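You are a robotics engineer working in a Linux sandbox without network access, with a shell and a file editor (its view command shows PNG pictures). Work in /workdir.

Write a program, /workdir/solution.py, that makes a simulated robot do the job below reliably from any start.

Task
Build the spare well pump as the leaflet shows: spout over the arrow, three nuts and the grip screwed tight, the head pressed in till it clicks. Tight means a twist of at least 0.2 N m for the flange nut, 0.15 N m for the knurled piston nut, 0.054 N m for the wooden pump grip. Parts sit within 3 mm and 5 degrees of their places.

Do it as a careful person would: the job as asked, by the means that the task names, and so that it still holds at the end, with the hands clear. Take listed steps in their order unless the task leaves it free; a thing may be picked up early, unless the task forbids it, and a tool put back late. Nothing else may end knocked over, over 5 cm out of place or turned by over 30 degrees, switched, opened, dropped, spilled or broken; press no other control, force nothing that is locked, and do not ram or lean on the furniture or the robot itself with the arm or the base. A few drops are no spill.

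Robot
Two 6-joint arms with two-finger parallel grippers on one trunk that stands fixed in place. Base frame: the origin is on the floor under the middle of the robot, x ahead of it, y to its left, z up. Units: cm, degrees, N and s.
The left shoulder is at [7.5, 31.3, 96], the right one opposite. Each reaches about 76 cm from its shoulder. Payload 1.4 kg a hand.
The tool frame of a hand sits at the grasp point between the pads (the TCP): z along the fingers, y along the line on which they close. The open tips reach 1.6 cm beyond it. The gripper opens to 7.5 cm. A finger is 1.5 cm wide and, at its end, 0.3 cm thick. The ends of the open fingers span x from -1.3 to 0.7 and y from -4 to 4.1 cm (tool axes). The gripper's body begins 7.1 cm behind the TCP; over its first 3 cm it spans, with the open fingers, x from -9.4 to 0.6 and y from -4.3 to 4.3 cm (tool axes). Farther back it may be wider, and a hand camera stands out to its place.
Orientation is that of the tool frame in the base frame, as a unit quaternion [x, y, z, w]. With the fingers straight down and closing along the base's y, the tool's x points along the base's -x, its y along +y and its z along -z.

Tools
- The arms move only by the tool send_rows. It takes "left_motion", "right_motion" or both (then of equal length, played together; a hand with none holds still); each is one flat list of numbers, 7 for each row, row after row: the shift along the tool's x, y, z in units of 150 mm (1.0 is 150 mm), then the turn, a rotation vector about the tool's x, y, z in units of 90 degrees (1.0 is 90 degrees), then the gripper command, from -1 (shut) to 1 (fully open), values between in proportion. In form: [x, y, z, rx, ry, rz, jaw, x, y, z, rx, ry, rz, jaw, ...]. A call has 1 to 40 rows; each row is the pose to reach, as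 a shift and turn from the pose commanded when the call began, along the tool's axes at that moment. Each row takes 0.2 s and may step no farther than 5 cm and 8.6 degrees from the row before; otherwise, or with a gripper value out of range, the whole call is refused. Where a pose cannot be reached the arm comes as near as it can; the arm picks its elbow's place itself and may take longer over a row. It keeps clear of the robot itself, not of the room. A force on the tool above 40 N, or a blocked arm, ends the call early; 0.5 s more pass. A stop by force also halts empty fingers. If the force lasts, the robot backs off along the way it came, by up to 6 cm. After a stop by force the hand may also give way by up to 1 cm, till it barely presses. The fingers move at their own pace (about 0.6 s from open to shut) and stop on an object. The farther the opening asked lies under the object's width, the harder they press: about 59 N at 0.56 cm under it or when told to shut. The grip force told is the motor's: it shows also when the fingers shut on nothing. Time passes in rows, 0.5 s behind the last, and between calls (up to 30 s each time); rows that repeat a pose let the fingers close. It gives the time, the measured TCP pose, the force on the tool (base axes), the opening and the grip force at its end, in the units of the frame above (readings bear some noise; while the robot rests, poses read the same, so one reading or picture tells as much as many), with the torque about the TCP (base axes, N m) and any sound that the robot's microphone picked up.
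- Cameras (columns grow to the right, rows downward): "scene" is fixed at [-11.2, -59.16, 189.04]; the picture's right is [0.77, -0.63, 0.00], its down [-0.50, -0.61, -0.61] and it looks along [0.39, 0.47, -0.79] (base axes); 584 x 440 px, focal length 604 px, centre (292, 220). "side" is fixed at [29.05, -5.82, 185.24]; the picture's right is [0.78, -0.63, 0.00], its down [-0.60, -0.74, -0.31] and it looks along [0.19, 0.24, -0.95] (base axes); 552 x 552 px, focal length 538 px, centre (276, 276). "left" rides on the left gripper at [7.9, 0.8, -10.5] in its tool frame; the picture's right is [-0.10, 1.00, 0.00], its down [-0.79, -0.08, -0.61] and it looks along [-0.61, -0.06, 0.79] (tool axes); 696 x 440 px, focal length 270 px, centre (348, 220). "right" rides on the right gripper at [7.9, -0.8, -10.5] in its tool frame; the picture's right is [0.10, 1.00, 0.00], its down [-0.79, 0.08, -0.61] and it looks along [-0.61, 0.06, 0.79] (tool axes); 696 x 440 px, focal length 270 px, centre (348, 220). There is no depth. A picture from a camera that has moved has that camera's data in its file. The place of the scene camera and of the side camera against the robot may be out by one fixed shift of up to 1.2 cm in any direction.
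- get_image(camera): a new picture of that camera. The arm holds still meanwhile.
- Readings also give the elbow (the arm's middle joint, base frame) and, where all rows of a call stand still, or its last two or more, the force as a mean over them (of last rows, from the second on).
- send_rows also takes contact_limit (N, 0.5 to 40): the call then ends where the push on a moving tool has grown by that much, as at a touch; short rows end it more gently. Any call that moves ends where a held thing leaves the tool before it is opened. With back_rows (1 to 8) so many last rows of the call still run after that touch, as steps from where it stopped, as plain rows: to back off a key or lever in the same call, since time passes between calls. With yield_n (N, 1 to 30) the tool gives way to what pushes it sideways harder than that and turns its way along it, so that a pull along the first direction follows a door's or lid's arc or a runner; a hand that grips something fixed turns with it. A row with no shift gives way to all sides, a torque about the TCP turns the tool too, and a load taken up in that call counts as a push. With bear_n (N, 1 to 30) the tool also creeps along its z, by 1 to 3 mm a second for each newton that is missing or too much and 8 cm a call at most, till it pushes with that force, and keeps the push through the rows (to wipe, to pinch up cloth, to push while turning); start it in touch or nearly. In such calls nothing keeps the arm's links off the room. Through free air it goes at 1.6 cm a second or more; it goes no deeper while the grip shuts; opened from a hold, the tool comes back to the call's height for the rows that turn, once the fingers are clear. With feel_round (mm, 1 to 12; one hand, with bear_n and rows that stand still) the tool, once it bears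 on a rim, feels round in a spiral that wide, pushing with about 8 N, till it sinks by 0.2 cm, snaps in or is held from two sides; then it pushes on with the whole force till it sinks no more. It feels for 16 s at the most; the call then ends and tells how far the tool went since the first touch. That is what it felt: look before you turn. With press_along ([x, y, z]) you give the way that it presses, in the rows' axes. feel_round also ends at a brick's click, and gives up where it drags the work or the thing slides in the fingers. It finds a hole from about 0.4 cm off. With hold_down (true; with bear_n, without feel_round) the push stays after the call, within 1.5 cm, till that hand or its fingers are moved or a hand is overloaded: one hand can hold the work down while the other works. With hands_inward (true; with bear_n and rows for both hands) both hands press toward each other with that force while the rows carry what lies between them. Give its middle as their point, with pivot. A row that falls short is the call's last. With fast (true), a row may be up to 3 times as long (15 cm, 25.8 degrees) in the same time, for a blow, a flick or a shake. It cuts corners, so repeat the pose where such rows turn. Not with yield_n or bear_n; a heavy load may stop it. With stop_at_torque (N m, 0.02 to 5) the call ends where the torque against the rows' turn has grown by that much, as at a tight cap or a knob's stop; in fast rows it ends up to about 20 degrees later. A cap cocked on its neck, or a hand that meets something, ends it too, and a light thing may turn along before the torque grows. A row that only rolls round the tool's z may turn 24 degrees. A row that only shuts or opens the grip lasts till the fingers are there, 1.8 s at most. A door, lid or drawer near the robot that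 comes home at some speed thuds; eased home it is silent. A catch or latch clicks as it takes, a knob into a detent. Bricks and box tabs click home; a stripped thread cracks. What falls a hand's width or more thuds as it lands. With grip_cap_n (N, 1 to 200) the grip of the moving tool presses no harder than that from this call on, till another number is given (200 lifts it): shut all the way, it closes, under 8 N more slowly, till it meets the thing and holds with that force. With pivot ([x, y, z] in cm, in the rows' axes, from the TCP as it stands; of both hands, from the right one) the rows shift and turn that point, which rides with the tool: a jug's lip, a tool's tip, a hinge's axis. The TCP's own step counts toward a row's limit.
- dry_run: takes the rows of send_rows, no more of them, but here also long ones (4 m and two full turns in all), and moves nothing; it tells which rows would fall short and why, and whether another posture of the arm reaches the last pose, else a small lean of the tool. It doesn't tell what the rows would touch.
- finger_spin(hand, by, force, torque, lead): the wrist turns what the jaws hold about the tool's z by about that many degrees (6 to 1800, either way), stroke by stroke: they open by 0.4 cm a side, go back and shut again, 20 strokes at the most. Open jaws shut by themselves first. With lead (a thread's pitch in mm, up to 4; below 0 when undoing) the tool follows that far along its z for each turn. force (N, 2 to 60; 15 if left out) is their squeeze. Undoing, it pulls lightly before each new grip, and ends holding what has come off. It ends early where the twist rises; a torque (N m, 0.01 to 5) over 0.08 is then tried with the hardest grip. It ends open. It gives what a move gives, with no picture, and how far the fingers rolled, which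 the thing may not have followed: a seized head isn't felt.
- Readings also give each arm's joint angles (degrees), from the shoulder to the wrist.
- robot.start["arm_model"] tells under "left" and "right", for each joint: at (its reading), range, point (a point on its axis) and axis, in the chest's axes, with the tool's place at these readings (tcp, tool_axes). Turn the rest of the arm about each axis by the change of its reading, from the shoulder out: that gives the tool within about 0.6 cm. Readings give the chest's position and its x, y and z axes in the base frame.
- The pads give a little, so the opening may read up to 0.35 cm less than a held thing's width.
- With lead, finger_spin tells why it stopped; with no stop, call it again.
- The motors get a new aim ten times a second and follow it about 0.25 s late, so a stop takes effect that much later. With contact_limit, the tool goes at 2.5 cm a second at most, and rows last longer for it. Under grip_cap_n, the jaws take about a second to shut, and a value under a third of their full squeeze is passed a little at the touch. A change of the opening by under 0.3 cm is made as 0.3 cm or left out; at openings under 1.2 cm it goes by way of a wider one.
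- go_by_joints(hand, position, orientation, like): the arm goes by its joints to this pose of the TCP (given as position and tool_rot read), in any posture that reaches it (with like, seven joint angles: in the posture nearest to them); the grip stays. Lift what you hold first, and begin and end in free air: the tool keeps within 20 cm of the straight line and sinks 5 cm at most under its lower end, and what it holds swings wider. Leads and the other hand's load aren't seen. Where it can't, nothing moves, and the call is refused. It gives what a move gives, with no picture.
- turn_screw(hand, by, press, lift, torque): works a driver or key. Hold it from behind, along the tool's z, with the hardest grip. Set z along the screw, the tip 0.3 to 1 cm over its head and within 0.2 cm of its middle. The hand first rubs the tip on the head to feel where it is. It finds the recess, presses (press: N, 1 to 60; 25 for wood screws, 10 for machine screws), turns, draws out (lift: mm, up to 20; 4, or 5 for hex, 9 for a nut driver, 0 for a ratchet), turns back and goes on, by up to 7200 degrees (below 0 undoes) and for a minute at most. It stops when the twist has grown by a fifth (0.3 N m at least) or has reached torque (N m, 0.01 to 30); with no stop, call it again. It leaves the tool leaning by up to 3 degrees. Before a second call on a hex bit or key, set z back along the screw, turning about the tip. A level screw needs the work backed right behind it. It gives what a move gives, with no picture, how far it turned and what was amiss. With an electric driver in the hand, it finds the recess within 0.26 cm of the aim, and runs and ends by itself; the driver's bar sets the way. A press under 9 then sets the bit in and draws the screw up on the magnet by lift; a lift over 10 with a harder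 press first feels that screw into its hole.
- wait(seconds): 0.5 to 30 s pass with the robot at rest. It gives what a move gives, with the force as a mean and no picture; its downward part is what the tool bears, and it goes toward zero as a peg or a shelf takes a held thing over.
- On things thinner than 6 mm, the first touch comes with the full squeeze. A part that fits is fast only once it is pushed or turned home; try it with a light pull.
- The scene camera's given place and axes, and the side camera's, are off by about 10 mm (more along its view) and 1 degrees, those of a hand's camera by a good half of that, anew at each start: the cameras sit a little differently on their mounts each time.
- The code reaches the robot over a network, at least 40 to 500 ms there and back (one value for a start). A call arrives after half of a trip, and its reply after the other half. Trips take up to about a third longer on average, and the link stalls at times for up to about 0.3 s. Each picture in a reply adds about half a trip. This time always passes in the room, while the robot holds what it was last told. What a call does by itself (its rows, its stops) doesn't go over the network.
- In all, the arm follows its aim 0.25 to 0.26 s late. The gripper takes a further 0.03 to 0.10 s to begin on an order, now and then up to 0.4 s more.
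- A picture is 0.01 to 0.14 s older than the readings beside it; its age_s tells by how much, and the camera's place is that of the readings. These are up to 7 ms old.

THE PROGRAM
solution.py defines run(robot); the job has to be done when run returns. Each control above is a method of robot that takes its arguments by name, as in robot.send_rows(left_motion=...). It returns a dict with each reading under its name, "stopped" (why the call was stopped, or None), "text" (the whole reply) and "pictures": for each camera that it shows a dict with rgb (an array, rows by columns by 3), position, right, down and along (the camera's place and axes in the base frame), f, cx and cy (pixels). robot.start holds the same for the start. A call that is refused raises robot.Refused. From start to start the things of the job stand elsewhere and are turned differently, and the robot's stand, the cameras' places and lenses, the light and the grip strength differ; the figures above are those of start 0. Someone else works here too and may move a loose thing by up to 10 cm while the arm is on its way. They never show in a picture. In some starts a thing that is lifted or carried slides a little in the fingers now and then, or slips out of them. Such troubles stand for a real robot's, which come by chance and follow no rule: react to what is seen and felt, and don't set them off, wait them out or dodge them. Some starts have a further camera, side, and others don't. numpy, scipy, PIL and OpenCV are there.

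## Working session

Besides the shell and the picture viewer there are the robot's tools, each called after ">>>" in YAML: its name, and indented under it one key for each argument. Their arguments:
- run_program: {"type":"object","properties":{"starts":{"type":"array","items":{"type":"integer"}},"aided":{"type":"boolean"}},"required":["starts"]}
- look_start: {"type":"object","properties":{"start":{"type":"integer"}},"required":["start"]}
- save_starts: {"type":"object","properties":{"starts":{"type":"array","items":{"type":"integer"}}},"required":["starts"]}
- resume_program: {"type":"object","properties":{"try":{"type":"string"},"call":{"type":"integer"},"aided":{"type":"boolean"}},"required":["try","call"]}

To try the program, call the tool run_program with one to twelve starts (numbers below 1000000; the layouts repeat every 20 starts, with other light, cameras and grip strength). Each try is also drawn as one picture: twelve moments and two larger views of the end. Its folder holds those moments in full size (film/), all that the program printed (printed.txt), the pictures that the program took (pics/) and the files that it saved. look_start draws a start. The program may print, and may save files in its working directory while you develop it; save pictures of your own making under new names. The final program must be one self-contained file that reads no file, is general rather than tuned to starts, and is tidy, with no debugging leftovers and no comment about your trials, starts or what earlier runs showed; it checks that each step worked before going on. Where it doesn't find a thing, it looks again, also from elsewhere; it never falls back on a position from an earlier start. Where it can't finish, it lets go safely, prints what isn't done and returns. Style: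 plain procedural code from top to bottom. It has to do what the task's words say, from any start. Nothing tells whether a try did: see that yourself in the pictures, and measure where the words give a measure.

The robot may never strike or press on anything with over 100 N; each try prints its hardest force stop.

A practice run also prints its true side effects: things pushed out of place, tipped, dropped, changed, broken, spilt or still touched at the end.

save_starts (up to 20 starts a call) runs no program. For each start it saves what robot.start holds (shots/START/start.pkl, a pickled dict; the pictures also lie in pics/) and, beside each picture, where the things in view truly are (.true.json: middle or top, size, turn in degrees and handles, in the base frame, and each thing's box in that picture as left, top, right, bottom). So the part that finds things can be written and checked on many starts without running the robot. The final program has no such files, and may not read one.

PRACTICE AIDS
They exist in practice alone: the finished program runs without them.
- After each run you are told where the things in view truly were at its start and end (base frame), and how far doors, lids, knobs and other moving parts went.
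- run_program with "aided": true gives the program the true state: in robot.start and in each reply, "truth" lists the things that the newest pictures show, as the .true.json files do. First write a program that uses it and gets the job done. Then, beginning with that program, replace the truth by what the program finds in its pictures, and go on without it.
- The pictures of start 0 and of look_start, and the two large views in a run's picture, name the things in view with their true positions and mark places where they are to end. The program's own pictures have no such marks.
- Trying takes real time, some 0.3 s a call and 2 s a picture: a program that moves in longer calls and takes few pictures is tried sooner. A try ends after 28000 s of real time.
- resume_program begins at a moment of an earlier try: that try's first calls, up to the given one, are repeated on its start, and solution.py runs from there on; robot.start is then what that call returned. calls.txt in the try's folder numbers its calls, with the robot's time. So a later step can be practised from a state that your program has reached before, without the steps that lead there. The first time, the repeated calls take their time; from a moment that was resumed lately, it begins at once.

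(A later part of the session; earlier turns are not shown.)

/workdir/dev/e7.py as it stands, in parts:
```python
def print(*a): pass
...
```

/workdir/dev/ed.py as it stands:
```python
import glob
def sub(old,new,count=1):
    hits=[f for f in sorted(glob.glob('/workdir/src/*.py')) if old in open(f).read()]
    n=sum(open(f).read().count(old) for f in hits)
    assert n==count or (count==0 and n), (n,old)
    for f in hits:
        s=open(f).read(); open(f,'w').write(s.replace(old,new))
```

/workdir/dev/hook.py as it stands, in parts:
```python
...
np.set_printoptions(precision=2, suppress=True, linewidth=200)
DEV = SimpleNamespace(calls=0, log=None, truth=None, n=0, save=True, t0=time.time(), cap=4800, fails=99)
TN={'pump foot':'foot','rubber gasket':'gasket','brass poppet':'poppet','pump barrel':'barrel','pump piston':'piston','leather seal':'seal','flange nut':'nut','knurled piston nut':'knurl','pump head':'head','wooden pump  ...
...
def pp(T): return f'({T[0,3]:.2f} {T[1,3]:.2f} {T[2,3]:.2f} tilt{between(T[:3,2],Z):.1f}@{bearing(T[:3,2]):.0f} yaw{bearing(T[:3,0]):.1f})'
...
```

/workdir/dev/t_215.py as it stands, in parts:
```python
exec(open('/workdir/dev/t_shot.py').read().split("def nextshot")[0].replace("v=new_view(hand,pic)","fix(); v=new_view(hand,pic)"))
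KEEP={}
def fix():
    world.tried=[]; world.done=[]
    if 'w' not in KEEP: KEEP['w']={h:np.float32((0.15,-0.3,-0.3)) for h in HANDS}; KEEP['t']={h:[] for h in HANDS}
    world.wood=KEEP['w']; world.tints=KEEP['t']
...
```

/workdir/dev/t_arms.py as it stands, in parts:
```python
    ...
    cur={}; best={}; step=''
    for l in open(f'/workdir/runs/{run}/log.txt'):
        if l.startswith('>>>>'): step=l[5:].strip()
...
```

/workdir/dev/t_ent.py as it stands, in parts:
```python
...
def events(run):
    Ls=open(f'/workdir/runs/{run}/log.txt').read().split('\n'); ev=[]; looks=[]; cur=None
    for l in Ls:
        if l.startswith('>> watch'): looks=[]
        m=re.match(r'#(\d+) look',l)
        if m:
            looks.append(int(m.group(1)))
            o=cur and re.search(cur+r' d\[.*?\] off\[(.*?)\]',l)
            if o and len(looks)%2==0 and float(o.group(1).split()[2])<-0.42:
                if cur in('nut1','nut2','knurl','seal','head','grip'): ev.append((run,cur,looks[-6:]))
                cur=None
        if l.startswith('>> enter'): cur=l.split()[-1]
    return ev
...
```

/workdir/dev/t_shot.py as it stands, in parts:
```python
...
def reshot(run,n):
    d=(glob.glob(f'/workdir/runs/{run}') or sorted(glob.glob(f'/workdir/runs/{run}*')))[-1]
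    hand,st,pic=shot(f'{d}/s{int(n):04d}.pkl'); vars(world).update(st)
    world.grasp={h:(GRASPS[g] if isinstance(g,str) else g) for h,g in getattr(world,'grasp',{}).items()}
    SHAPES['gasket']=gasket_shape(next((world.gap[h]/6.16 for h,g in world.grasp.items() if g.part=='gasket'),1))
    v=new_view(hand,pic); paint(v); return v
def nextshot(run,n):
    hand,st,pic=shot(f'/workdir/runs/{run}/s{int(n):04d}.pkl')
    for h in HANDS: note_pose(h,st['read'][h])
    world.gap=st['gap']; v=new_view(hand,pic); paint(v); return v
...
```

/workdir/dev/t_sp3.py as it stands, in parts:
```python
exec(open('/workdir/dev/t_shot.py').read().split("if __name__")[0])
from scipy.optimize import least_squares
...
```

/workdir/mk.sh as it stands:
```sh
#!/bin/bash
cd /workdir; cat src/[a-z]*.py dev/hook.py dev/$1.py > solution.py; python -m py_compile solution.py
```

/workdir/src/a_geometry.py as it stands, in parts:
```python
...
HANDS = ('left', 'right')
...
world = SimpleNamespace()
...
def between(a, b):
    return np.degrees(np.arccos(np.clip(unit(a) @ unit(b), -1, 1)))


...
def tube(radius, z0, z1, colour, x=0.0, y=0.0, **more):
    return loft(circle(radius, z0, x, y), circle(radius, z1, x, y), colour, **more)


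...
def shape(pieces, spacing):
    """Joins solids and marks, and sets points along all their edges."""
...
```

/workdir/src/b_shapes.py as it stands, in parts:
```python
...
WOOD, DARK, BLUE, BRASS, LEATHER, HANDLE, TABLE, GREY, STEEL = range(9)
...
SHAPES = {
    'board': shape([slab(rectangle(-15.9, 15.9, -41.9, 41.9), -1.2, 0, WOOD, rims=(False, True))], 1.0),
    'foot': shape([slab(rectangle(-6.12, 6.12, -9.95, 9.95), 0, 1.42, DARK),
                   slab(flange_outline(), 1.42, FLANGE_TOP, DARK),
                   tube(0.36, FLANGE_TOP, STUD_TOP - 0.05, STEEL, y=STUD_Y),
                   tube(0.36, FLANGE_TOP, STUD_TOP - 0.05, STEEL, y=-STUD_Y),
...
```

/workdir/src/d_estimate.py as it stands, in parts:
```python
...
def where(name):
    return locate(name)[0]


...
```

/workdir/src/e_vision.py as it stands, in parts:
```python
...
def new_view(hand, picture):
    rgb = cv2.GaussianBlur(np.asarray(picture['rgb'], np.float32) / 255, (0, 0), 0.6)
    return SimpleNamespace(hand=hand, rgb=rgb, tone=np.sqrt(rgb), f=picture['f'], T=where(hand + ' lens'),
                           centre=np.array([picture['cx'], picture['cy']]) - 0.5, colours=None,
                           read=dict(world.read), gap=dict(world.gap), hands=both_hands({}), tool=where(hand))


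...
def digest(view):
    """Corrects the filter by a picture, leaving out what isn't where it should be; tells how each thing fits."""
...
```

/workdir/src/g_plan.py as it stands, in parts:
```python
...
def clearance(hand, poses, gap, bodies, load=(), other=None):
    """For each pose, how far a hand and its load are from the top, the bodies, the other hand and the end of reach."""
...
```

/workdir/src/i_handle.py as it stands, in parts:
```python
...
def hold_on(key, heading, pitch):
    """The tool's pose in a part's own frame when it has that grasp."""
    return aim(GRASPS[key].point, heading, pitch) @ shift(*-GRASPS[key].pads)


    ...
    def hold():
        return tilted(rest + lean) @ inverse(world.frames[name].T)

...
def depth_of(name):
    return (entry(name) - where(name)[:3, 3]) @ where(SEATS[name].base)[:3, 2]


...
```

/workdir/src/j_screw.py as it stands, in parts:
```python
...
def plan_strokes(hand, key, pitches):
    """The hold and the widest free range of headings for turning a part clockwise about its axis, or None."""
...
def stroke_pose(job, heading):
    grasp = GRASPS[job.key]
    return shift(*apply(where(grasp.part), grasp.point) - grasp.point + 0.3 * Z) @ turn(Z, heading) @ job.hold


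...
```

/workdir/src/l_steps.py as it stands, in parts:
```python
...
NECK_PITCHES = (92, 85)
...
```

```bash
cd /workdir; cat src/g_plan.py; cat dev/mock.py | head -90
```

```text
# ---------------------------------------------------------------- keeping clear

LEAFLET = shape([loft(level(rectangle(16.5, 45, -23, 23), -1.2), level(rectangle(31, 45, -23, 23), 27), WOOD)], 50.0)
TRUNK = shape([slab(rectangle(-20, 17.8, -45, 45), 50, 88, DARK), tube(10, 88, 140, DARK, x=-8)]
              + [tube(8, 88, 100, DARK, *shoulder(hand)[:2]) for hand in HANDS], 50.0)
# Balls that cover the gripper's body, its wrist and its camera: x, y, z and radius.
BALLS = np.array([(x, y, -8.2, 2.2) for x in (-7.4, -4.3, -1.2) for y in (-2.3, 2.3)]
                 + [(-4.4, 0, -12, 3.2), (-4.4, 0, -16.6, 3.8), (0.5, 0, -11, 1.0), (3, 0, -11, 0.8), (5.5, 0, -11, 0.8),
                    (8.5, 0.8, -11.2, 1.6)])
# The radii of the wrist's motor and of a forearm, and the further room that the robot keeps round a forearm.
MOTOR, FOREARM, ELBOW_ROOM = 4.3, 4.5, 3.0


def hand_balls(hand, poses, gap):
    """Middles and radii of balls that cover a hand and its forearm, for many poses."""
    points = [apply(shift(y=side * gap / 2), FINGERS[side].at[::3]) for side in (1, -1)]
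    points += [[(x, side * (gap / 2 + 2.4), z) for x in (-9.3, -6, -2.5, 0.9) for z in (-6, -9)] for side in (1, -1)]
    points = np.vstack(points)
    radii = np.r_[0.7 * np.clip(-(points[:, 2] + 1) / 5, 0, 1), BALLS[:, 3], np.full(5, FOREARM), MOTOR]
    points = np.vstack([points, BALLS[:, :3] * (1, SIDE[hand], 1)])
    middles = points @ poses[:, :3, :3].transpose(0, 2, 1) + poses[:, None, :3, 3]
    return np.concatenate([middles, forearm(hand, poses)], 1), radii


def carried(holder):
    """The parts that ride with a hand or with another part."""
    held = [name for name in PARTS if name in world.frames and world.frames[name].parent == holder]
    return held + [rider for name in held for rider in carried(name)]


def obstacles(skip=()):
    bodies = [(SHAPES[name], where(name)) for name in PARTS if name in world.frames and name not in skip]
    return bodies + ([(LEAFLET, where('board'))] if 'board' in world.frames else [])


def clearance(hand, poses, gap, bodies, load=(), other=None):
    """For each pose, how far a hand and its load are from the top, the bodies, the other hand and the end of reach."""
    poses = np.array(poses)
    readings = poses @ (inverse(where(hand)) @ shift(*world.errors[hand][18:]) @ world.read[hand])
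    readings[:, :3, 3] -= world.errors[hand][18:]
    result = joints(hand, readings)[1] / 2 - 1
    reached = result > -1
    if reached.any():
        poses = poses[reached]
        middles, radii = hand_balls(hand, poses, gap)
        if len(load):
            middles = np.concatenate([middles, load @ poses[:, :3, :3].transpose(0, 2, 1) + poses[:, None, :3, 3]], 1)
            radii = np.r_[radii, np.zeros(len(load))]
        points = middles.reshape(-1, 3)
        free = distance(points, bodies + [(TRUNK, np.eye(4))], 8.5) - np.tile(0.7 * (radii == BALLS[-1, 3]), len(poses))
        free = np.minimum(free, points[:, 2] - ground(points) + 0.3)
        if other is not None:
            apart = distance_to_hand(points, OTHER[hand], other) - np.tile(ELBOW_ROOM * (radii == FOREARM), len(poses))
            free = np.minimum(free, apart)
        result[reached] = np.minimum(result[reached], (free.reshape(len(poses), -1) - radii).min(1))
    return result


def distance_to_hand(points, hand, T):
    middles, radii = hand_balls(hand, T[None], world.gap[hand])
    result = distance(points, hand_bodies(T, world.gap[hand]), 12.0)
    for middle, radius in zip(middles[0][radii > 0.75], radii[radii > 0.75]):
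        result = np.minimum(result, norm(points - middle) - radius - ELBOW_ROOM * (radius == FOREARM))
    return result


def load_points(hand):
    points = [apply(inverse(where(hand)) @ where(name), SHAPES[name].at[::5]) for name in carried(hand)]
    return np.vstack(points) if points else ()


def natural(hand, T, offset, share):
    """A pose moved from T toward the shoulder, aside and up, and turned by some share toward the arm's own direction."""
    out = unit((T[:3, 3] - shoulder(hand)) * (1, 1, 0))
    point = T[:3, 3] + offset @ np.array([-out, np.cross(Z, out), Z])
    pitch = between(T[:3, 2], -Z)
    easy = aim(point, bearing(out), pitch if carried(hand) else max(pitch, 45))
    T = shift(*point - T[:3, 3]) @ T
    return T @ pose(share * step_of(inverse(T) @ easy))


def find_way(hand, goal, gap):
    """The shortest of many ways by which a hand gets to a goal untouched, with its load over the table, or None."""
    start, bodies, load, other = where(hand), obstacles(carried(hand)), load_points(hand), where(OTHER[hand])
    ends = clearance(hand, [start, goal], gap, bodies, load, other) - 0.25
    if ends[1] < -1.25:
        return None
    chance, ways, top = np.random.default_rng(1), [[start, goal]], max(start[2, 3], goal[2, 3])
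    for i in range(600):
        size, vias = 3 + i / 24, []
        for T in (start, goal):
            offset = size * chance.uniform((-0.5, -0.6, 0), (1, 0.6, 1)) * (1, i % 3 == 0, 1)
            vias.append(natural(hand, T, offset + (top - T[2, 3]) * chance.integers(2) * Z, max(chance.uniform(-0.5, 1), 0)))
        ways.append([start] + (vias, vias[:1], vias[1:], vias)[i % 4] + [goal])
    if len(load):
        rim = min(inside_board(start[:3, 3]), inside_board(goal[:3, 3]), 0) - 0.1
        ways = [way for way in ways if min(inside_board(T[:3, 3]) for T in way) > rim]
    ways.sort(key=lambda way: sum(norm(b[:3, 3] - a[:3, 3]) for a, b in zip(way, way[1:])))
    for berth in (2.0, 0.6):
        for way in ways:
            poses = [start] + [T for a, b in zip(way, way[1:]) for T in glide(a, b, 1.5, 6.0)]
            gone = np.r_[0, np.cumsum(norm(np.diff([T[:3, 3] for T in poses], axis=0)))]
            need = np.minimum(berth, np.minimum(ends[0] + 0.15 * gone, ends[1] + 0.15 * (gone[-1] - gone)))
            if all((clearance(hand, poses[k::4], gap, bodies, load, other) >= need[k::4]).all()
                   for k in (2, 0, 1, 3) if k < len(poses)):
                return way[1:]
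    return None
exec(open('/workdir/dev/off.py').read())
from lay import layout
import traceback
class Refused(Exception): pass
class Fake:
    Refused=Refused
    def __init__(s,st):
        s.start=st; s.T={h:read_pose(st,h) for h in HANDS}; s.gap=dict.fromkeys(HANDS,7.5); s.t=0; s.calls=0; s.looks=0; s.low=9
    def send_rows(s,**k):
        s.calls+=1; r=dict(stopped=None,text='')
        for h in HANDS:
            m=k.get(h+'_motion')
            if m:
                m=np.array(m).reshape(-1,7)
                if len(m)>40: raise Refused('too many rows')
                prev=np.eye(4); f=3 if k.get('fast') else 1
                for row in m:
                    P=pose(row[:6]*(15,15,15,90,90,90)); d=step_of(inverse(prev)@P); prev=P
                    if norm(d[:3])>5*f or norm(d[3:])>8.6*f or abs(row[6])>1: raise Refused(f'step {d}')
                    room=joints(h,s.T[h]@P)[1]
                    if room<-1: print('   out of reach',h,hp(s.T[h]@P),room); r['text']+='out of reach'; break
                    last=P
                s.T[h]=s.T[h]@last if room>=-1 else s.T[h]; g=(m[-1,6]+1)/2*7.5; n=len(m)
                w=world.grasp[h].width if h in world.grasp else getattr(s,'expect_w',{}).get(h,0)
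                s.gap[h]=max(g,w-0.15) if not (h in world.grasp and world.grasp[h].part=='gasket') else g
        s.t+=0.2*n+0.7
        for h in HANDS:
            r[h+'_position']=s.T[h][:3,3]; r[h+'_tool_rot']=Rotation.from_matrix(s.T[h][:3,:3]).as_quat(); r[h+'_finger_gap']=s.gap[h]
            r[h+'_grip_force']=6; r[h+'_force']=[0,0,0]; r[h+'_wrist_torque']=[0,0,0.35 if s.gap[h]<0.05 else 0]
        return r
ARM_GUESS[:]=0; GIVE[:]=0
good=SimpleNamespace(size=100,met=1,tint=1,vague=False)
class All(dict):
    def __contains__(s,k): return True
    def __getitem__(s,k): return good
    def get(s,k): return good
def look(hand):
    world.robot.looks+=1; world.robot.t+=0.6; return SimpleNamespace(report=All(),hand=hand)
picture=look
def find_foot(hand,guess,stud): lay('foot',guess); world.robot.looks+=1
def examine(name):
    m=apply(where(name),MARKS[name][1]); h='left' if m[1]>0 else 'right'; make_room(h); watch(h,m); watch(h,m,unit((m-apply(where(h),LENS[h][:3,3]))*(1,1,0))); MOVED.append('ex')
def find_on_seat(name,views): seat(name,SEATS[name].rest,np.ones(6)*0.1)
_shut=shut_on
def shut_on(hand,grasp,squeeze):
    world.robot.expect_w={hand:grasp.width}; _shut(hand,grasp,squeeze); world.robot.expect_w={}
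_three=three_strokes
def three_strokes(jobs):
    _three(jobs)
    for j in jobs.values():
        if j.key!='neck': seat(j.key,min(depth_of(j.key)+(j.first-j.last)*3*0.85/360*0.15,SEATS[j.key].home),np.ones(6)*0.1)
def twist_grip(hand,holder,_f=twist_grip): _f(hand,holder); return 1
def push(hand,st,_f=push):
    world.clicked|=norm(st[0][2])>24; return _f(hand,st)
_vp=view_pump
def view_pump():
    _vp(); MOVED.append('sq%.0f'%((bearing(where('foot')[:3,0])-bearing(where('grip')[:3,0])+90)%180-90))
def wrap_log(name,fmt):
    f=globals()[name]
    def g(*a,**k):
        if V: print('     ',name,fmt(*a))
        return f(*a,**k)
    globals()[name]=g
V='-v' in sys.argv
wrap_log('reach',lambda h,k,hold:f'{h} {k} {hp(where(GRASPS[k].part)@hold)}')
wrap_log('drag',lambda k,w,h,hold:f'{k} {w} {h} foot {where("foot")[:2,3]} {bearing(where("foot")[:3,0]):.0f}')
wrap_log('begin_strokes',lambda h,j:f'{h} {j.key} {j.first} {j.last} p{between(j.hold[:3,2],-Z):.0f}')
_sd=set_down
def set_down(h,*a):
    n=world.grasp[h].part; _sd(h,*a); MOVED.append(n[:4]+'(%.0f,%.0f)'%tuple(where(n)[:2,3])+(f'L{between(where(n)[:3,2],Z):.0f}' if where(n)[2,2]<0.98 else ''))
    if V: print('      set_down',MOVED[-1])
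_dr=drag
def drag(*a): _dr(*a); MOVED.append('D'+a[2][0])
MOVED=[]
_fw=find_way
def find_way(hand,goal,gap):
    e=clearance(hand,[where(hand),goal],gap,obstacles(carried(hand)),load_points(hand),where(OTHER[hand]))
    if e.min()<-0.5: MOVED.append(f'LOW{e.round(1)}'+traceback.extract_stack()[-4].name+'/'+traceback.extract_stack()[-3].name)
    return _fw(hand,goal,gap)
_en=enter
def enter(h,n,hd):
    if n[:3]=='nut' and hd*SIDE[h]>-20: MOVED.append(f'{n}{h[0]}@{hd:.0f}')
    _en(h,n,hd)
wrap_log('park',lambda h,*a:h)
def setup(s):
    st=pickle.load(open(f'/workdir/shots/{s}/start.pkl','rb')); begin(Fake(st)); L=layout(s); TP=truth_poses(L)
    set_frame('board',None,TP['board'][0],np.zeros(6)); world.frames['board'].T[2,3]=BOARD_TOP
    for n in PARTS:
        T,tilt=TP[n]
        if tilt>50:
```

```bash
cd /workdir/dev; export OMP_NUM_THREADS=1; sed -n 1,75p ../src/i_handle.py; grep -n "NECK_PITCHES =" -B2 -A2 ../src/*.py; grep -n "'grip'" ../src/b_shapes.py; grep -n "piston" ../src/b_shapes.py
```

```text
# ---------------------------------------------------------------- taking and setting down

# For each grasp: the part, the point on it between the pads, its width there, how far out on the pads, the squeeze.
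GRASPS = {key: SimpleNamespace(part=part, point=np.array(point, float), width=width, pads=np.array([0.15, 0, out]),
                               squeeze=squeeze, opening=min(width + 1.8, OPEN), least=width - (0.6 if squeeze else 2))
          for key, part, point, width, out, squeeze in (
              ('stud1', 'foot', (0, -STUD_Y, 5.2), 0.76, 0.6, 200), ('stud2', 'foot', (0, STUD_Y, 5.2), 0.76, 0.6, 200),
              ('gasket', 'gasket', (0, 0, 0.15), GASKET_WIDTH, 1.2, None), ('poppet', 'poppet', (0, 0, 2.8), 1.26, 1.15, 30),
              ('barrel', 'barrel', (0, 0, 10.6), 5.56, 0.0, 200), ('nut1', 'nut1', (0, 0, 1.1), 2.62, 1.0, 30),
              ('nut2', 'nut2', (0, 0, 1.1), 2.62, 1.0, 30), ('piston', 'piston', (0, 0, 15.0), 0.78, 0.3, 200),
              ('neck', 'piston', (0, 0, 13.05), 0.78, 0.92, 200), ('shank', 'piston', (0, 0, 10.0), 0.78, 0.95, 7),
              ('disc', 'piston', (0, 0, 0.15), 4.06, 1.1, 200), ('faces', 'piston', (0, 0, 0.7), 1.39, 2.45, 200),
              ('seal', 'seal', (0, 0, 1.25), 4.24, 1.15, 15), ('knurl', 'knurl', (0, 0, 2.05), 2.44, 0.9, 40),
              ('head', 'head', (0, 0, 1.3), 5.76, 0.9, 200), ('grip', 'grip', (0, 0, 2.77), 2.16, 0.2, 200),
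              ('socket', 'grip', (0, 0, 0.45), 1.72, 1.2, 200), ('rim', 'poppet', (0, 0, 1.74), 3.04, 0.9, 30))}


def hold_on(key, heading, pitch):
    """The tool's pose in a part's own frame when it has that grasp."""
    return aim(GRASPS[key].point, heading, pitch) @ shift(*-GRASPS[key].pads)


def heading_of(T):
    return wrap(bearing(T[:3, 1]) - 90)


def upright(hold, point, heading):
    """The tool's pose when a part, held as given, stands upright on a point."""
    return shift(*point) @ turn(Z, heading - heading_of(hold)) @ hold


def lies(name):
    return where(name)[2, 2] < 0.5


def grasp_for(name):
    return 'socket' if name == 'grip' and lies(name) else name


def pitches_for(name):
    """The pitches against a part's own axis at which it is taken to be fitted."""
    if name in ('knurl', 'grip') and lies(name):
        return 90, -90, 95, 80, -80, 100, -100, 70, 110
    return (5,) if name == 'gasket' and off_rack() else SEATS[name].pitches


def off_rack():
    """Tells whether the gasket lies flat on the board or the table."""
    return where('gasket')[2, 3] < ground(where('gasket')[:3, 3]) + 0.4


def fits_fingers(key, hold):
    """Tells whether the fingers touch a part only where they grasp it."""
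    points = [apply(hold @ shift(y=side * (GRASPS[key].width / 2 + 0.25)), FINGERS[side].at) for side in (1, -1)]
    return distance(np.vstack(points), [(SHAPES[GRASPS[key].part], np.eye(4))]).min() > 0.05


def holds_for(key, T, pitches):
    """Ways to hold a part that is at the pose T, with the fingertips no lower than what it lies on."""
    grasp = GRASPS[key]
    point = apply(T, grasp.point)
    if key in ('shank', 'faces'):
        return [inverse(T) @ aim(point, bearing(T[:3, 2]) + back, pitch) @ shift(*-grasp.pads)
                for pitch in (0, 10, -10, 20, -20, 30, 40, 50) for back in ((90, 270) if key == 'faces' else (0, 180))]
    headings = (90, -90) if key in ('gasket', 'grip') else range(0, 360, 10)
    holds = [hold_on(key, heading, pitch) for pitch in pitches for heading in headings]
    if T[2, 2] < 0.8:
        holds = [hold for hold in holds if abs((T @ hold)[2, 1]) < 0.25 and fits_fingers(key, hold)]
    lowest = ground(point) + 1.6 - grasp.pads[2] + (0.05 if key == 'gasket' else 0.45)
    return [shift(*max(lowest - point[2], 0) * T[2, :3]) @ hold for hold in holds]


def room_to_take(hand, key, poses):
../src/l_steps.py-3-# ---------------------------------------------------------------- the steps of the leaflet
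../src/l_steps.py-4-
../src/l_steps.py:5:NECK_PITCHES = (92, 85)
../src/l_steps.py-6-
../src/l_steps.py-7-
47:    'grip': shape([tube(0.86, 0, 1.8, STEEL, rims=(True, False)),
53:LARGE_PARTS = ('foot', 'barrel', 'gasket', 'head', 'grip')
55:PARTS = ('foot', 'gasket', 'barrel', 'poppet', 'nut1', 'nut2', 'piston', 'seal', 'knurl', 'head', 'grip')
41:    'piston': shape([tube(2.03, 0, 1.39, BRASS), tube(0.39, 1.39, ROD_TOP - 0.05, GREY)], 0.3),
54:SMALL_PARTS = ('piston', 'poppet', 'knurl', 'seal', 'nut1', 'nut2')
55:PARTS = ('foot', 'gasket', 'barrel', 'poppet', 'nut1', 'nut2', 'piston', 'seal', 'knurl', 'head', 'grip')
```

```bash
cd /workdir/dev; export OMP_NUM_THREADS=1; cat > t_k.py <<'E'
exec(open('/workdir/dev/t_shot.py').read().split("def nextshot")[0].replace("v=new_view(hand,pic)","fix(); v=new_view(hand,pic)"))
import re
def fix():
    world.tried=[]; world.done=[]
    world.tints={h:[] for h in HANDS}
for run in ('063_start204','063_start219','063_start207','063_start214','064_start216'):
    L_=open(f'/workdir/runs/{run}/log.txt').read()
    for i in (L_.index('begin_strokes left neck'), L_.rindex('begin_strokes left neck')):
        n=int(re.findall(r'#(\d+) look ',L_[:i])[-1])
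        v=reshot(run,n); digest(v)
        print(run,n,'depth',round(depth_of('grip'),2),'grip',pp(where('grip')),'head z',where('head')[2,3].round(2),'piston z',where('piston')[2,3].round(2), 'held',list(world.grasp))
        for pitch in NECK_PITCHES:
            job=SimpleNamespace(key='neck',hold=hold_on('neck',0,pitch),gap=2.18)
            hs=np.arange(10,-101,-10); P=np.array([stroke_pose(job,h) for h in hs])
            print('   ',pitch,'grip',clearance('left',P,2.18,[(SHAPES['grip'],where('grip'))]),'head',clearance('left',P,2.18,[(SHAPES['head'],where('head'))])[5].round(2))
        j=plan_strokes('left','neck',NECK_PITCHES); print('   plan',j and (j.first,j.last,round(between(j.hold[:3,2],-Z))), L_[i:i+50].split('\n')[0])
E
sed -i 's/^def fix():/def pp(T): return f"({T[0,3]:.2f} {T[1,3]:.2f} {T[2,3]:.2f} yaw{bearing(T[:3,0]):.1f})"\ndef fix():/' t_k.py; python t_k.py
```

```text
063_start204 864 depth 0.98 grip (51.71 -0.89 94.84 yaw134.9) head z 88.92 piston z 79.32 held ['right']
    92 grip [-0.13  0.04  0.52  0.52  0.53  0.54  0.55  0.56  0.57  0.58  0.09 -0.09] head 0.29
    85 grip [-0.57 -0.36  0.19  0.4   0.41  0.42  0.43  0.44  0.45  0.22 -0.38 -0.5 ] head 0.31
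   plan (np.int64(-5), np.int64(-85), 92) begin_strokes left neck -85 -5 p92
063_start204 943 depth 1.45 grip (51.76 -0.87 94.38 yaw134.5) head z 88.93 piston z 79.33 held []
    92 grip [-0.31 -0.07  0.31  0.31  0.31  0.31  0.31  0.31  0.31  0.31 -0.07 -0.31] head 0.28
    85 grip [-0.7  -0.59  0.04  0.26  0.26  0.25  0.25  0.25  0.25  0.04 -0.55 -0.71] head 0.31
   plan (np.int64(95), np.int64(15), 92) begin_strokes left neck -65.9066783937013 -24.0933
063_start219 882 depth 1.05 grip (51.38 5.10 94.77 yaw135.1) head z 88.88 piston z 79.32 held ['right']
    92 grip [-0.16  0.09  0.58  0.58  0.58  0.58  0.58  0.57  0.57  0.57  0.09 -0.61] head 0.3
    85 grip [-0.64 -0.34  0.25  0.45  0.45  0.44  0.44  0.44  0.44  0.25 -0.36 -0.51] head 0.34
   plan (np.int64(-5), np.int64(-85), 92) begin_strokes left neck -85 -5 p92
063_start219 933 depth 1.45 grip (51.63 5.25 94.37 yaw135.3) head z 88.89 piston z 79.32 held []
    92 grip [-0.26  0.02  0.36  0.36  0.36  0.36  0.36  0.36  0.36  0.36 -0.07 -0.51] head 0.32
    85 grip [-0.65 -0.49  0.12  0.29  0.29  0.3   0.3   0.3   0.3   0.05 -0.55 -0.71] head 0.34
   plan (np.int64(100), np.int64(20), 92) begin_strokes left neck -66.76333931321322 -23.236
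063_start207 792 depth 1.02 grip (50.19 6.87 94.80 yaw-45.7) head z 88.91 piston z 79.32 held ['right']
    92 grip [ -0.18   0.05   0.53   0.53   0.54   0.54   0.55   0.55   0.56   0.57   0.14 -47.59] head 0.3
    85 grip [ -0.63  -0.37   0.18   0.41   0.41   0.42   0.42   0.43   0.43   0.29  -0.32 -17.36] head 0.32
   plan (np.int64(90), np.int64(10), 92) begin_strokes left neck -90 -20 p92
063_start207 846 depth 1.41 grip (50.29 6.84 94.41 yaw-45.1) head z 88.9 piston z 79.32 held []
    92 grip [ -0.2    0.04   0.42   0.42   0.42   0.42   0.41   0.4    0.4    0.39  -0.01 -47.22] head 0.3
    85 grip [ -0.59  -0.47   0.15   0.35   0.35   0.35   0.35   0.34   0.34   0.12  -0.48 -14.12] head 0.32
   plan (np.int64(-5), np.int64(-85), 92) begin_strokes left neck -69.672975233845 -20.32702
063_start214 759 depth 0.85 grip (50.85 4.52 94.74 yaw134.3) head z 88.69 piston z 79.09 held ['right']
    92 grip [  0.02   0.13   0.56   0.57   0.58   0.59   0.61   0.62   0.65   0.67  -4.42 -63.83] head 0.28
    85 grip [-0.43 -0.44  0.28  0.41  0.41  0.42  0.44  0.45  0.47  0.38 -0.2  -9.56] head 0.31
   plan (np.int64(-35), np.int64(-80), 92) begin_strokes left neck -80 0 p92
063_start214 850 depth 1.39 grip (51.07 4.23 94.34 yaw134.2) head z 88.82 piston z 79.23 held []
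    92 grip [ -0.34  -0.04   0.37   0.37   0.37   0.37   0.37   0.36   0.36   0.36  -4.77 -64.26] head 0.29
    85 grip [ -0.74  -0.56   0.06   0.31   0.31   0.31   0.31   0.31   0.31   0.11  -0.49 -16.11] head 0.32
   plan (np.int64(-15), np.int64(-75), 85) begin_strokes left neck -66.91769250238093 -18.082
064_start216 845 depth 1.01 grip (50.58 4.26 94.79 yaw-44.8) head z 88.93 piston z 79.3 held ['right']
    92 grip [ -0.15   0.08   0.56   0.57   0.57   0.57   0.57   0.57   0.57   0.57  -6.29 -63.61] head 0.25
    85 grip [ -0.62  -0.36   0.24   0.44   0.44   0.44   0.44   0.44   0.44   0.25  -0.35 -21.8 ] head 0.28
   plan (np.int64(-30), np.int64(-75), 85) begin_strokes left neck -80 -30 p85
064_start216 906 depth 1.36 grip (50.90 4.07 94.42 yaw-44.7) head z 88.91 piston z 79.29 held []
    92 grip [ -0.26   0.1    0.4    0.4    0.4    0.41   0.41   0.41   0.42   0.42  -5.51 -64.38] head 0.27
    85 grip [ -0.65  -0.37   0.25   0.34   0.35   0.35   0.35   0.35   0.35   0.17  -0.44 -18.73] head 0.29
   plan (np.int64(-15), np.int64(-75), 85) begin_strokes left neck -68.7920526400776 -21.2079
```

```bash
cd /workdir/dev; export OMP_NUM_THREADS=1; sed -n 1,56p ../src/b_shapes.py; grep -n "^def shape" -A22 ../src/a_geometry.py
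```

```text
# ---------------------------------------------------------------- the shapes of the parts and of the hand

# The rod's grey is either dark or bright like steel, which also stands for all other colours.
WOOD, DARK, BLUE, BRASS, LEATHER, HANDLE, TABLE, GREY, STEEL = range(9)
STUD_Y, STUD_TOP, FLANGE_TOP, GASKET_WIDTH, BARREL_HEIGHT, ROD_TOP = 6.6, 6.4, 3.5, 6.16, 12.45, 16.5
ALONG_X, ALONG_Y = turn(Y, 90), turn(X, -90)
OPEN = 7.5


def flange_outline():
    a = np.linspace(-1.32, 1.32, 11)
    end = np.c_[-1.28 * np.sin(a), STUD_Y + 1.28 * np.cos(a)]
    return np.vstack([(3.08, 0), end, (-3.08, 0), -end])


def gasket_shape(squash):
    """The rubber gasket, narrowed to some share of its width as it is between the fingers."""
    scale = (squash, 1, 1)
    holes = [circle(1.9, 0.3)] + [circle(0.54, 0.3, y=y, corners=16) for y in (STUD_Y, -STUD_Y)]
    return shape([slab(flange_outline() * scale[:2], 0, 0.3, DARK)] + [mark(hole * scale) for hole in holes], 0.3)


SHAPES = {
    'board': shape([slab(rectangle(-15.9, 15.9, -41.9, 41.9), -1.2, 0, WOOD, rims=(False, True))], 1.0),
    'foot': shape([slab(rectangle(-6.12, 6.12, -9.95, 9.95), 0, 1.42, DARK),
                   slab(flange_outline(), 1.42, FLANGE_TOP, DARK),
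                   tube(0.36, FLANGE_TOP, STUD_TOP - 0.05, STEEL, y=STUD_Y),
                   tube(0.36, FLANGE_TOP, STUD_TOP - 0.05, STEEL, y=-STUD_Y),
                   tube(0.92, -7.5, -2.5, DARK, x=-2.5, frame=ALONG_X, rims=(True, False)),
                   mark(circle(1.05, FLANGE_TOP)), mark(level([(3.43, 1.28), (3.43, -1.28), (5.5, 0)], 1.42))], 0.3),
    'gasket': gasket_shape(1.0),
    'barrel': shape([slab(flange_outline(), 0, 0.74, BLUE), tube(2.78, 0.74, BARREL_HEIGHT, BLUE),
                     *pipe(0.86, [(2.3, 9.54), (5.87, 9.54), (6.45, 9.33), (6.84, 8.86), (7.39, 7.3)], BLUE),
                     mark(circle(2.22, BARREL_HEIGHT)), mark(circle(0.51, 0.74, y=STUD_Y, corners=16)),
                     mark(circle(0.51, 0.74, y=-STUD_Y, corners=16))], 0.3),
    'poppet': shape([tube(0.87, 0, 1.54, BRASS, rims=(True, False)), tube(1.52, 1.54, 1.94, BRASS),
                     tube(0.63, 1.94, 3.23, BRASS)], 0.2),
    'nut': shape([tube(0.79, 0, 0.5, DARK, rims=(True, False)), tube(1.31, 0.5, 1.57, DARK),
                  mark(circle(0.4, 1.57, corners=16))], 0.2),
    'piston': shape([tube(2.03, 0, 1.39, BRASS), tube(0.39, 1.39, ROD_TOP - 0.05, GREY)], 0.3),
    'seal': shape([tube(2.12, 0, 1.35, LEATHER)], 0.2),
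    'knurl': shape([tube(1.19, 0, 2.58, BRASS), mark(circle(0.39, 2.58, corners=16)),
                    mark(circle(0.39, 0, corners=16), -1)], 0.2),
    'head': shape([tube(2.1, 0, 0.78, BLUE, rims=(True, False)), tube(2.88, 0.78, 1.5, BLUE),
                   tube(1.03, 1.5, 2.73, BRASS), mark(circle(0.43, 2.73, corners=16))], 0.2),
    'grip': shape([tube(0.86, 0, 1.8, STEEL, rims=(True, False)),
                   tube(1.08, -4.43, 4.43, HANDLE, y=-2.77, frame=ALONG_Y)], 0.2),
}
SHAPES['nut1'] = SHAPES['nut2'] = SHAPES['nut']
DISC = shape([tube(2.03, 0, 1.39, BRASS)], 0.3)
FAR_STUD = {key: shape([tube(1.3, 0, STUD_TOP, STEEL, y=y)], 5.0) for key, y in (('stud1', STUD_Y), ('stud2', -STUD_Y))}
LARGE_PARTS = ('foot', 'barrel', 'gasket', 'head', 'grip')
SMALL_PARTS = ('piston', 'poppet', 'knurl', 'seal', 'nut1', 'nut2')
PARTS = ('foot', 'gasket', 'barrel', 'poppet', 'nut1', 'nut2', 'piston', 'seal', 'knurl', 'head', 'grip')

148:def shape(pieces, spacing):
149-    """Joins solids and marks, and sets points along all their edges."""
150-    columns = []
151-    for piece in pieces:
152-        a, b, face1, face2, sharp = piece.edges
153-        count = np.ceil(norm(b - a) / spacing - 0.013).astype(int).clip(1)
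154-        i = np.repeat(np.arange(len(a)), count)
155-        t = (np.arange(len(i)) - np.repeat(np.cumsum(count) - count, count) + 0.5) / count[i]
156-        columns.append((a[i] + (b - a)[i] * t[:, None], (b - a)[i] / count[i, None], face1[i], face2[i], sharp[i],
157-                        np.full(len(i), piece.colour)))
158-    at, along, face1, face2, sharp, colour = map(np.concatenate, zip(*columns))
159-    return SimpleNamespace(at=at, along=along, face1=face1, face2=face2, sharp=sharp, colour=colour,
160-                           solids=[piece for piece in pieces if piece.normals is not None])
161-
162-
163-def hidden(eye, points, bodies, colours=None):
164-    """Tells for each point whether one of the (shape, pose) bodies, or one of its colour, is between it and the eye."""
165-    result = np.zeros(len(points), bool)
166-    for body, T in bodies:
167-        back = inverse(T)
168-        start = apply(back, eye)
169-        ways = apply(back, points) - start
170-        rays = unit(ways)
```

```bash
cd /workdir/dev; export OMP_NUM_THREADS=1; PYTHONPATH=.:$PYTHONPATH python - <<'E'
from ed import sub
sub("DISC = shape([tube(2.03, 0, 1.39, BRASS)], 0.3)\n","DISC, BAR = shape(SHAPES['piston'].solids[:1], 0.3), shape(SHAPES['grip'].solids[1:], 5.0)\n",1)
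sub("max(1) > 7] = 0\n","max(1) > 7] = -1\n",1)
sub("[(SHAPES['grip'], where('grip'))]) - 0.2)","[(BAR, where('grip'))]) - 0.2)",1)
sub("[:len(room)] < 0] = 0\n","[:len(room)] < 0] = -1\n",1)
sub("(0.02 if key == 'neck' else 0.2)","(0.05 if key == 'neck' else 0.2)",1)
E
python t_k.py | grep -v "^    [89]"; (timeout 280 python mock.py 13 15 2 0 1 > /tmp/m0.txt 2>&1 & timeout 280 python mock.py 14 17 6 9 5 > /tmp/m1.txt 2>&1; wait); cat /tmp/m0.txt /tmp/m1.txt | cut -c1-250
```

```text
063_start204 864 depth 0.98 grip (51.71 -0.89 94.84 yaw134.9) head z 88.92 piston z 79.32 held ['right']
   plan (np.int64(-5), np.int64(-85), 92) begin_strokes left neck -85 -5 p92
063_start204 943 depth 1.45 grip (51.76 -0.87 94.38 yaw134.5) head z 88.93 piston z 79.33 held []
   plan (np.int64(-10), np.int64(-80), 92) begin_strokes left neck -65.9066783937013 -24.0933
063_start219 882 depth 1.05 grip (51.38 5.10 94.77 yaw135.1) head z 88.88 piston z 79.32 held ['right']
   plan (np.int64(-5), np.int64(-85), 92) begin_strokes left neck -85 -5 p92
063_start219 933 depth 1.45 grip (51.63 5.25 94.37 yaw135.3) head z 88.89 piston z 79.32 held []
   plan (np.int64(-10), np.int64(-80), 92) begin_strokes left neck -66.76333931321322 -23.236
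063_start207 792 depth 1.02 grip (50.19 6.87 94.80 yaw-45.7) head z 88.91 piston z 79.32 held ['right']
   plan (np.int64(-20), np.int64(-85), 92) begin_strokes left neck -90 -20 p92
063_start207 846 depth 1.41 grip (50.29 6.84 94.41 yaw-45.1) head z 88.9 piston z 79.32 held []
   plan (np.int64(-5), np.int64(-85), 92) begin_strokes left neck -69.672975233845 -20.32702
063_start214 759 depth 0.85 grip (50.85 4.52 94.74 yaw134.3) head z 88.69 piston z 79.09 held ['right']
   plan (np.int64(-30), np.int64(-75), 85) begin_strokes left neck -80 0 p92
063_start214 850 depth 1.39 grip (51.07 4.23 94.34 yaw134.2) head z 88.82 piston z 79.23 held []
   plan (np.int64(-20), np.int64(-70), 85) begin_strokes left neck -66.91769250238093 -18.082
064_start216 845 depth 1.01 grip (50.58 4.26 94.79 yaw-44.8) head z 88.93 piston z 79.3 held ['right']
   plan (np.int64(-30), np.int64(-75), 85) begin_strokes left neck -80 -30 p85
064_start216 906 depth 1.36 grip (50.90 4.07 94.42 yaw-44.7) head z 88.91 piston z 79.29 held []
   plan (np.int64(-15), np.int64(-75), 85) begin_strokes left neck -68.7920526400776 -21.2079
13 ok popp(46,-17) nut1(39,-12) nut2(54,-15) Dl Dl Dl sq41 sq0 foot [50.41  4.02] 176 t954 calls 397 looks 231 cpu 29
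15 ok knur(50,32)L90 nut1(50,22) nut2(60,34) Dl Dl Dl sq53 sq0 foot [53.74  5.06] -172 t1008 calls 399 looks 238 cpu 29
2 ok pist(54,-16) knur(44,-11)L90 popp(47,26) seal(54,36) nut2(44,22) nut1(64,-8) Dl Dl sq35 sq0 foot [52.25  4.06] 170 t1040 calls 423 looks 250 cpu 31
0 ok pist(58,51) knur(58,31) nut2(48,29) nut1(48,21) Dl Dl Dl sq54 sq0 foot [51.86  4.08] -171 t1009 calls 413 looks 241 cpu 29
1 ok LOW[-1.   2.9]reach/travel sq45 sq0 foot [52.8  2. ] -180 t854 calls 330 looks 209 cpu 23
14 ok pist(60,-18) popp(37,-8) nut2(44,26) Dl Dl Dl sq49 sq0 foot [50.51  3.99] -176 t984 calls 398 looks 236 cpu 26
17 ok popp(44,-16) nut1(40,-11) nut2(50,-21) Dl Dl Dl sq44 sq0 foot [51.09  3.99] 179 t949 calls 396 looks 231 cpu 28
6 ok pist(58,-15) nut1(46,-13) nut2(38,-5) Dl Dl Dl Dl Dl Dl sq41 sq0 foot [51.42  3.96] 176 t1022 calls 426 looks 242 cpu 29
9 ok knur(33,-0) pist(48,-21) LOW[-0.6  2.9]reach/travel sq44 sq0 foot [51.4   2.31] 179 t891 calls 357 looks 216 cpu 26
5 ok pist(52,-18) nut1(50,26) nut2(40,4) popp(42,22) Dl Dl sq52 sq0 foot [50.16  3.96] -173 t970 calls 400 looks 236 cpu 31
```

```bash
cd /workdir; grep -n "BAR\b" src/*.py; grep -n "= -1$" src/j_screw.py; ls v | grep src_old | tail -3; cat dev/x7.py
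```

```text
src/b_shapes.py:51:DISC, BAR = shape(SHAPES['piston'].solids[:1], 0.3), shape(SHAPES['grip'].solids[1:], 5.0)
src/j_screw.py:27:            free = np.minimum(free, clearance(hand, poses, job.gap, [(BAR, where('grip'))]) - 0.2)
25:        free[1:][np.abs(np.diff(joints(hand, poses)[0][:, :3], axis=0)).max(1) > 7] = -1
31:            room[way_in[count // 2:][:len(room)] < 0] = -1
src_old_7
src_old_8
src_old_9
def run(robot):
    DEV.fails=4; full(robot)
```

```bash
cd /workdir; cp -r src v/src_old_15; sed -i 's/cap=4800/cap=3900/' dev/hook.py; ./mk.sh x7; cd dev; export OMP_NUM_THREADS=1; cat > t_202.py <<'E'
exec(open('/workdir/dev/t_shot.py').read().split("def nextshot")[0].replace("v=new_view(hand,pic)","fix(); v=new_view(hand,pic)"))
def fix():
    world.tried=[]; world.done=[]
    world.tints={h:[] for h in HANDS}
ns=[n for n in sorted(int(f[-8:-4]) for f in glob.glob('/workdir/runs/064_start202/s0*.pkl')) if 305<=n<=322]
for n in ns:
    v=reshot('064_start202',n); digest(v)
    print(n,v.hand,where('right')[:3,3],clearance('right',[where('right')],world.gap['right'],[(SHAPES['barrel'],where('barrel'))]))
E
python t_202.py; (nohup nice -n 19 python mock.py 3 4 7 8 10 11 12 16 18 19 > /tmp/m2.txt 2>&1 &)
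```

```text
305 right [35.83  2.78 89.55] [4.]
306 left [35.83  2.78 89.55] [4.]
308 right [35.83  2.78 89.55] [4.]
309 left [35.83  2.78 89.55] [4.]
312 left [35.83  2.78 89.55] [4.]
313 right [35.83  2.78 89.54] [4.]
317 right [47.29 -8.64 78.01] [-0.99]
319 right [49.23 -8.84 77.16] [-1.39]
```

>>> run_program:
  starts: [313,302,315,305]

```text
start 313: the program ran to its end; ended at 1543 s after 1005 calls; force stops 0; side effects: none; picture: runs/065_start313/film.png
truly, at the start (base frame, cm): pump foot middle [56.7, 13.8, 76.4], turned -5.0 degrees; rubber gasket middle [41.8, 32.5, 74.1], turned -91.0 degrees; brass poppet middle [33.3, 7.0, 73.6], turned 146.0 degrees; pump barrel middle [55.1, 32.4, 79.4], turned -91.0 degrees; pump piston middle [62.7, -20.1, 81.4], turned -2.0 degrees; leather seal middle [35.7, -29.6, 73.9], turned 178.0 degrees; flange nut middle [42.9, -5.4, 74.0], turned 159.0 degrees; flange nut middle [52.7, -4.3, 74.0], turned -22.0 degrees; knurled piston nut middle [64.2, -31.1, 74.5], turned -77.0 degrees; pump head middle [55.2, -30.6, 74.6], turned -91.0 degrees; wooden pump grip middle [42.2, -28.5, 75.1], turned -91.0 degrees; pump board middle [51.5, 3.4, 73.2], turned -91.0 degrees
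truly, at the end (base frame, cm): pump foot middle [53.7, 3.5, 76.4], turned -95.0 degrees; rubber gasket middle [53.0, 3.5, 76.9], turned 85.0 degrees; brass poppet middle [53.0, 3.6, 76.8], turned -168.0 degrees; pump barrel middle [50.4, 3.9, 83.3], turned -95.0 degrees; pump piston middle [53.0, 3.6, 87.5], turned -126.0 degrees; leather seal middle [52.9, 3.6, 81.4], turned -19.0 degrees; flange nut middle [53.6, 10.1, 78.7], turned 50.0 degrees; flange nut middle [52.4, -3.0, 78.7], turned -34.0 degrees; knurled piston nut middle [53.0, 3.6, 82.3], turned 39.0 degrees; pump head middle [53.0, 3.6, 90.3], turned -124.0 degrees; wooden pump grip middle [53.0, 3.6, 96.3], turned -96.0 degrees
The pump is built.
t 1543 calls 1005 real 3508

start 302: the program ran to its end; ended at 1412 s after 974 calls; force stops 0; side effects: none; picture: runs/065_start302/film.png
truly, at the start (base frame, cm): pump foot middle [63.6, 19.2, 76.4], turned -94.0 degrees; rubber gasket middle [47.0, 41.0, 74.1], turned -90.0 degrees; brass poppet middle [44.0, 10.6, 74.8], turned 42.0 degrees; pump barrel middle [60.4, 41.0, 79.4], turned -90.0 degrees; pump piston middle [66.1, -3.5, 81.4], turned 167.0 degrees; leather seal middle [45.9, 1.8, 73.9], turned -79.0 degrees; flange nut middle [53.0, 3.6, 74.0], turned 124.0 degrees; flange nut middle [51.8, 20.9, 74.0], turned -34.0 degrees; knurled piston nut middle [38.2, -14.3, 73.2], turned -84.0 degrees; pump head middle [61.0, -22.0, 74.6], turned -90.0 degrees; wooden pump grip middle [48.0, -20.0, 75.1], turned -90.0 degrees; pump board middle [57.0, 12.0, 73.2], turned -90.0 degrees
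truly, at the end (base frame, cm): pump foot middle [52.1, 5.0, 76.4], turned -88.0 degrees; rubber gasket middle [51.4, 5.0, 76.9], turned 92.0 degrees; brass poppet middle [51.5, 5.0, 76.8], turned -11.0 degrees; pump barrel middle [48.9, 4.9, 83.3], turned -88.0 degrees; pump piston middle [51.5, 4.9, 87.5], turned 60.0 degrees; leather seal middle [51.4, 5.0, 81.4], turned 50.0 degrees; flange nut middle [51.7, -1.6, 78.7], turned 58.0 degrees; flange nut middle [51.3, 11.6, 78.7], turned -111.0 degrees; knurled piston nut middle [51.5, 4.9, 82.3], turned 165.0 degrees; pump head middle [51.5, 5.0, 90.3], turned -80.0 degrees; wooden pump grip middle [51.5, 4.9, 96.3], turned -88.0 degrees
While trying to bring the foot within reach: the nut2 is not where it should be.
While trying to screw the grip on: the grip has slipped out of the right hand.
The pump is built.
t 1412 calls 974 real 2639

start 315: the program ran to its end; ended at 1586 s after 913 calls; force stops 0; side effects: none; picture: runs/065_start315/film.png
truly, at the start (base frame, cm): pump foot middle [68.6, 17.0, 76.4], turned -90.0 degrees; rubber gasket middle [52.0, 46.0, 74.1], turned -90.0 degrees; brass poppet middle [54.6, 27.5, 74.8], turned 8.0 degrees; pump barrel middle [65.4, 46.0, 79.4], turned -90.0 degrees; pump piston middle [47.8, -21.9, 81.4], turned -37.0 degrees; leather seal middle [68.5, -25.8, 73.6], turned -172.0 degrees; flange nut middle [52.7, 14.7, 74.0], turned 115.0 degrees; flange nut middle [56.5, 9.6, 74.0], turned -150.0 degrees; knurled piston nut middle [43.0, 31.0, 73.2], turned 93.0 degrees; pump head middle [66.0, -17.0, 74.6], turned -90.0 degrees; wooden pump grip middle [53.0, -15.0, 75.1], turned -90.0 degrees; pump board middle [62.0, 17.0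, 73.2], turned -90.0 degrees
truly, at the end (base frame, cm): pump foot middle [53.3, 5.8, 76.4], turned -89.0 degrees; rubber gasket middle [52.7, 5.7, 76.9], turned 91.0 degrees; brass poppet middle [52.7, 5.8, 76.8], turned -48.0 degrees; pump barrel middle [50.2, 5.8, 83.3], turned -89.0 degrees; pump piston middle [52.7, 5.8, 87.5], turned -143.0 degrees; leather seal middle [52.7, 5.8, 81.4], turned 157.0 degrees; flange nut middle [52.8, -0.8, 78.7], turned 18.0 degrees; flange nut middle [52.6, 12.4, 78.7], turned 93.0 degrees; knurled piston nut middle [52.7, 5.8, 82.3], turned -62.0 degrees; pump head middle [52.8, 5.8, 90.3], turned -84.0 degrees; wooden pump grip middle [52.9, 5.8, 96.3], turned -89.0 degrees
The pump is built.
t 1586 calls 913 real 3243

start 305: the program ran to its end; ended at 1862 s after 1035 calls; force stops 0; side effects: spare pump grip is still touched; picture: runs/065_start305/film.png
truly, at the start (base frame, cm): pump foot middle [58.6, 7.0, 76.4], turned -90.0 degrees; rubber gasket middle [42.0, 36.0, 74.1], turned -90.0 degrees; brass poppet middle [46.6, 17.6, 74.8], turned -77.0 degrees; pump barrel middle [55.4, 36.0, 79.4], turned -90.0 degrees; pump piston middle [46.5, -6.2, 81.4], turned 143.0 degrees; leather seal middle [36.7, -21.2, 73.9], turned 102.0 degrees; flange nut middle [42.0, 13.0, 74.0], turned -90.0 degrees; flange nut middle [42.2, 3.8, 74.0], turned 134.0 degrees; knurled piston nut middle [57.2, -11.0, 74.5], turned 97.0 degrees; pump head middle [56.0, -27.0, 74.6], turned -90.0 degrees; wooden pump grip middle [43.0, -25.0, 75.1], turned -90.0 degrees; pump board middle [52.0, 7.0, 73.2], turned -90.0 degrees
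truly, at the end (base frame, cm): pump foot middle [53.1, 3.6, 76.4], turned -87.0 degrees; rubber gasket middle [52.4, 3.6, 76.9], turned 93.0 degrees; brass poppet middle [52.6, 3.5, 76.8], turned -95.0 degrees; pump barrel middle [49.8, 3.3, 83.3], turned -87.0 degrees; pump piston middle [52.5, 3.5, 87.6], turned 66.0 degrees; leather seal middle [52.3, 3.5, 81.4], turned 88.0 degrees; flange nut middle [52.2, 10.2, 78.7], turned 171.0 degrees; flange nut middle [52.8, -3.0, 78.7], turned 129.0 degrees; knurled piston nut middle [52.4, 3.5, 82.3], turned 11.0 degrees; pump head middle [52.5, 3.4, 90.3], turned -120.0 degrees; wooden pump grip middle [52.7, 3.3, 96.3], turned -134.0 degrees; pump board middle [52.1, 7.0, 73.2], turned -90.0 degrees; pump leaflet middle [83.0, 3.8, 85.3], turned -79.0 degrees
While trying to put the poppet in: the poppet is not where it should be.
dev: real-time cap
dev: real-time cap
t 1862 calls 1037 real 3901
```

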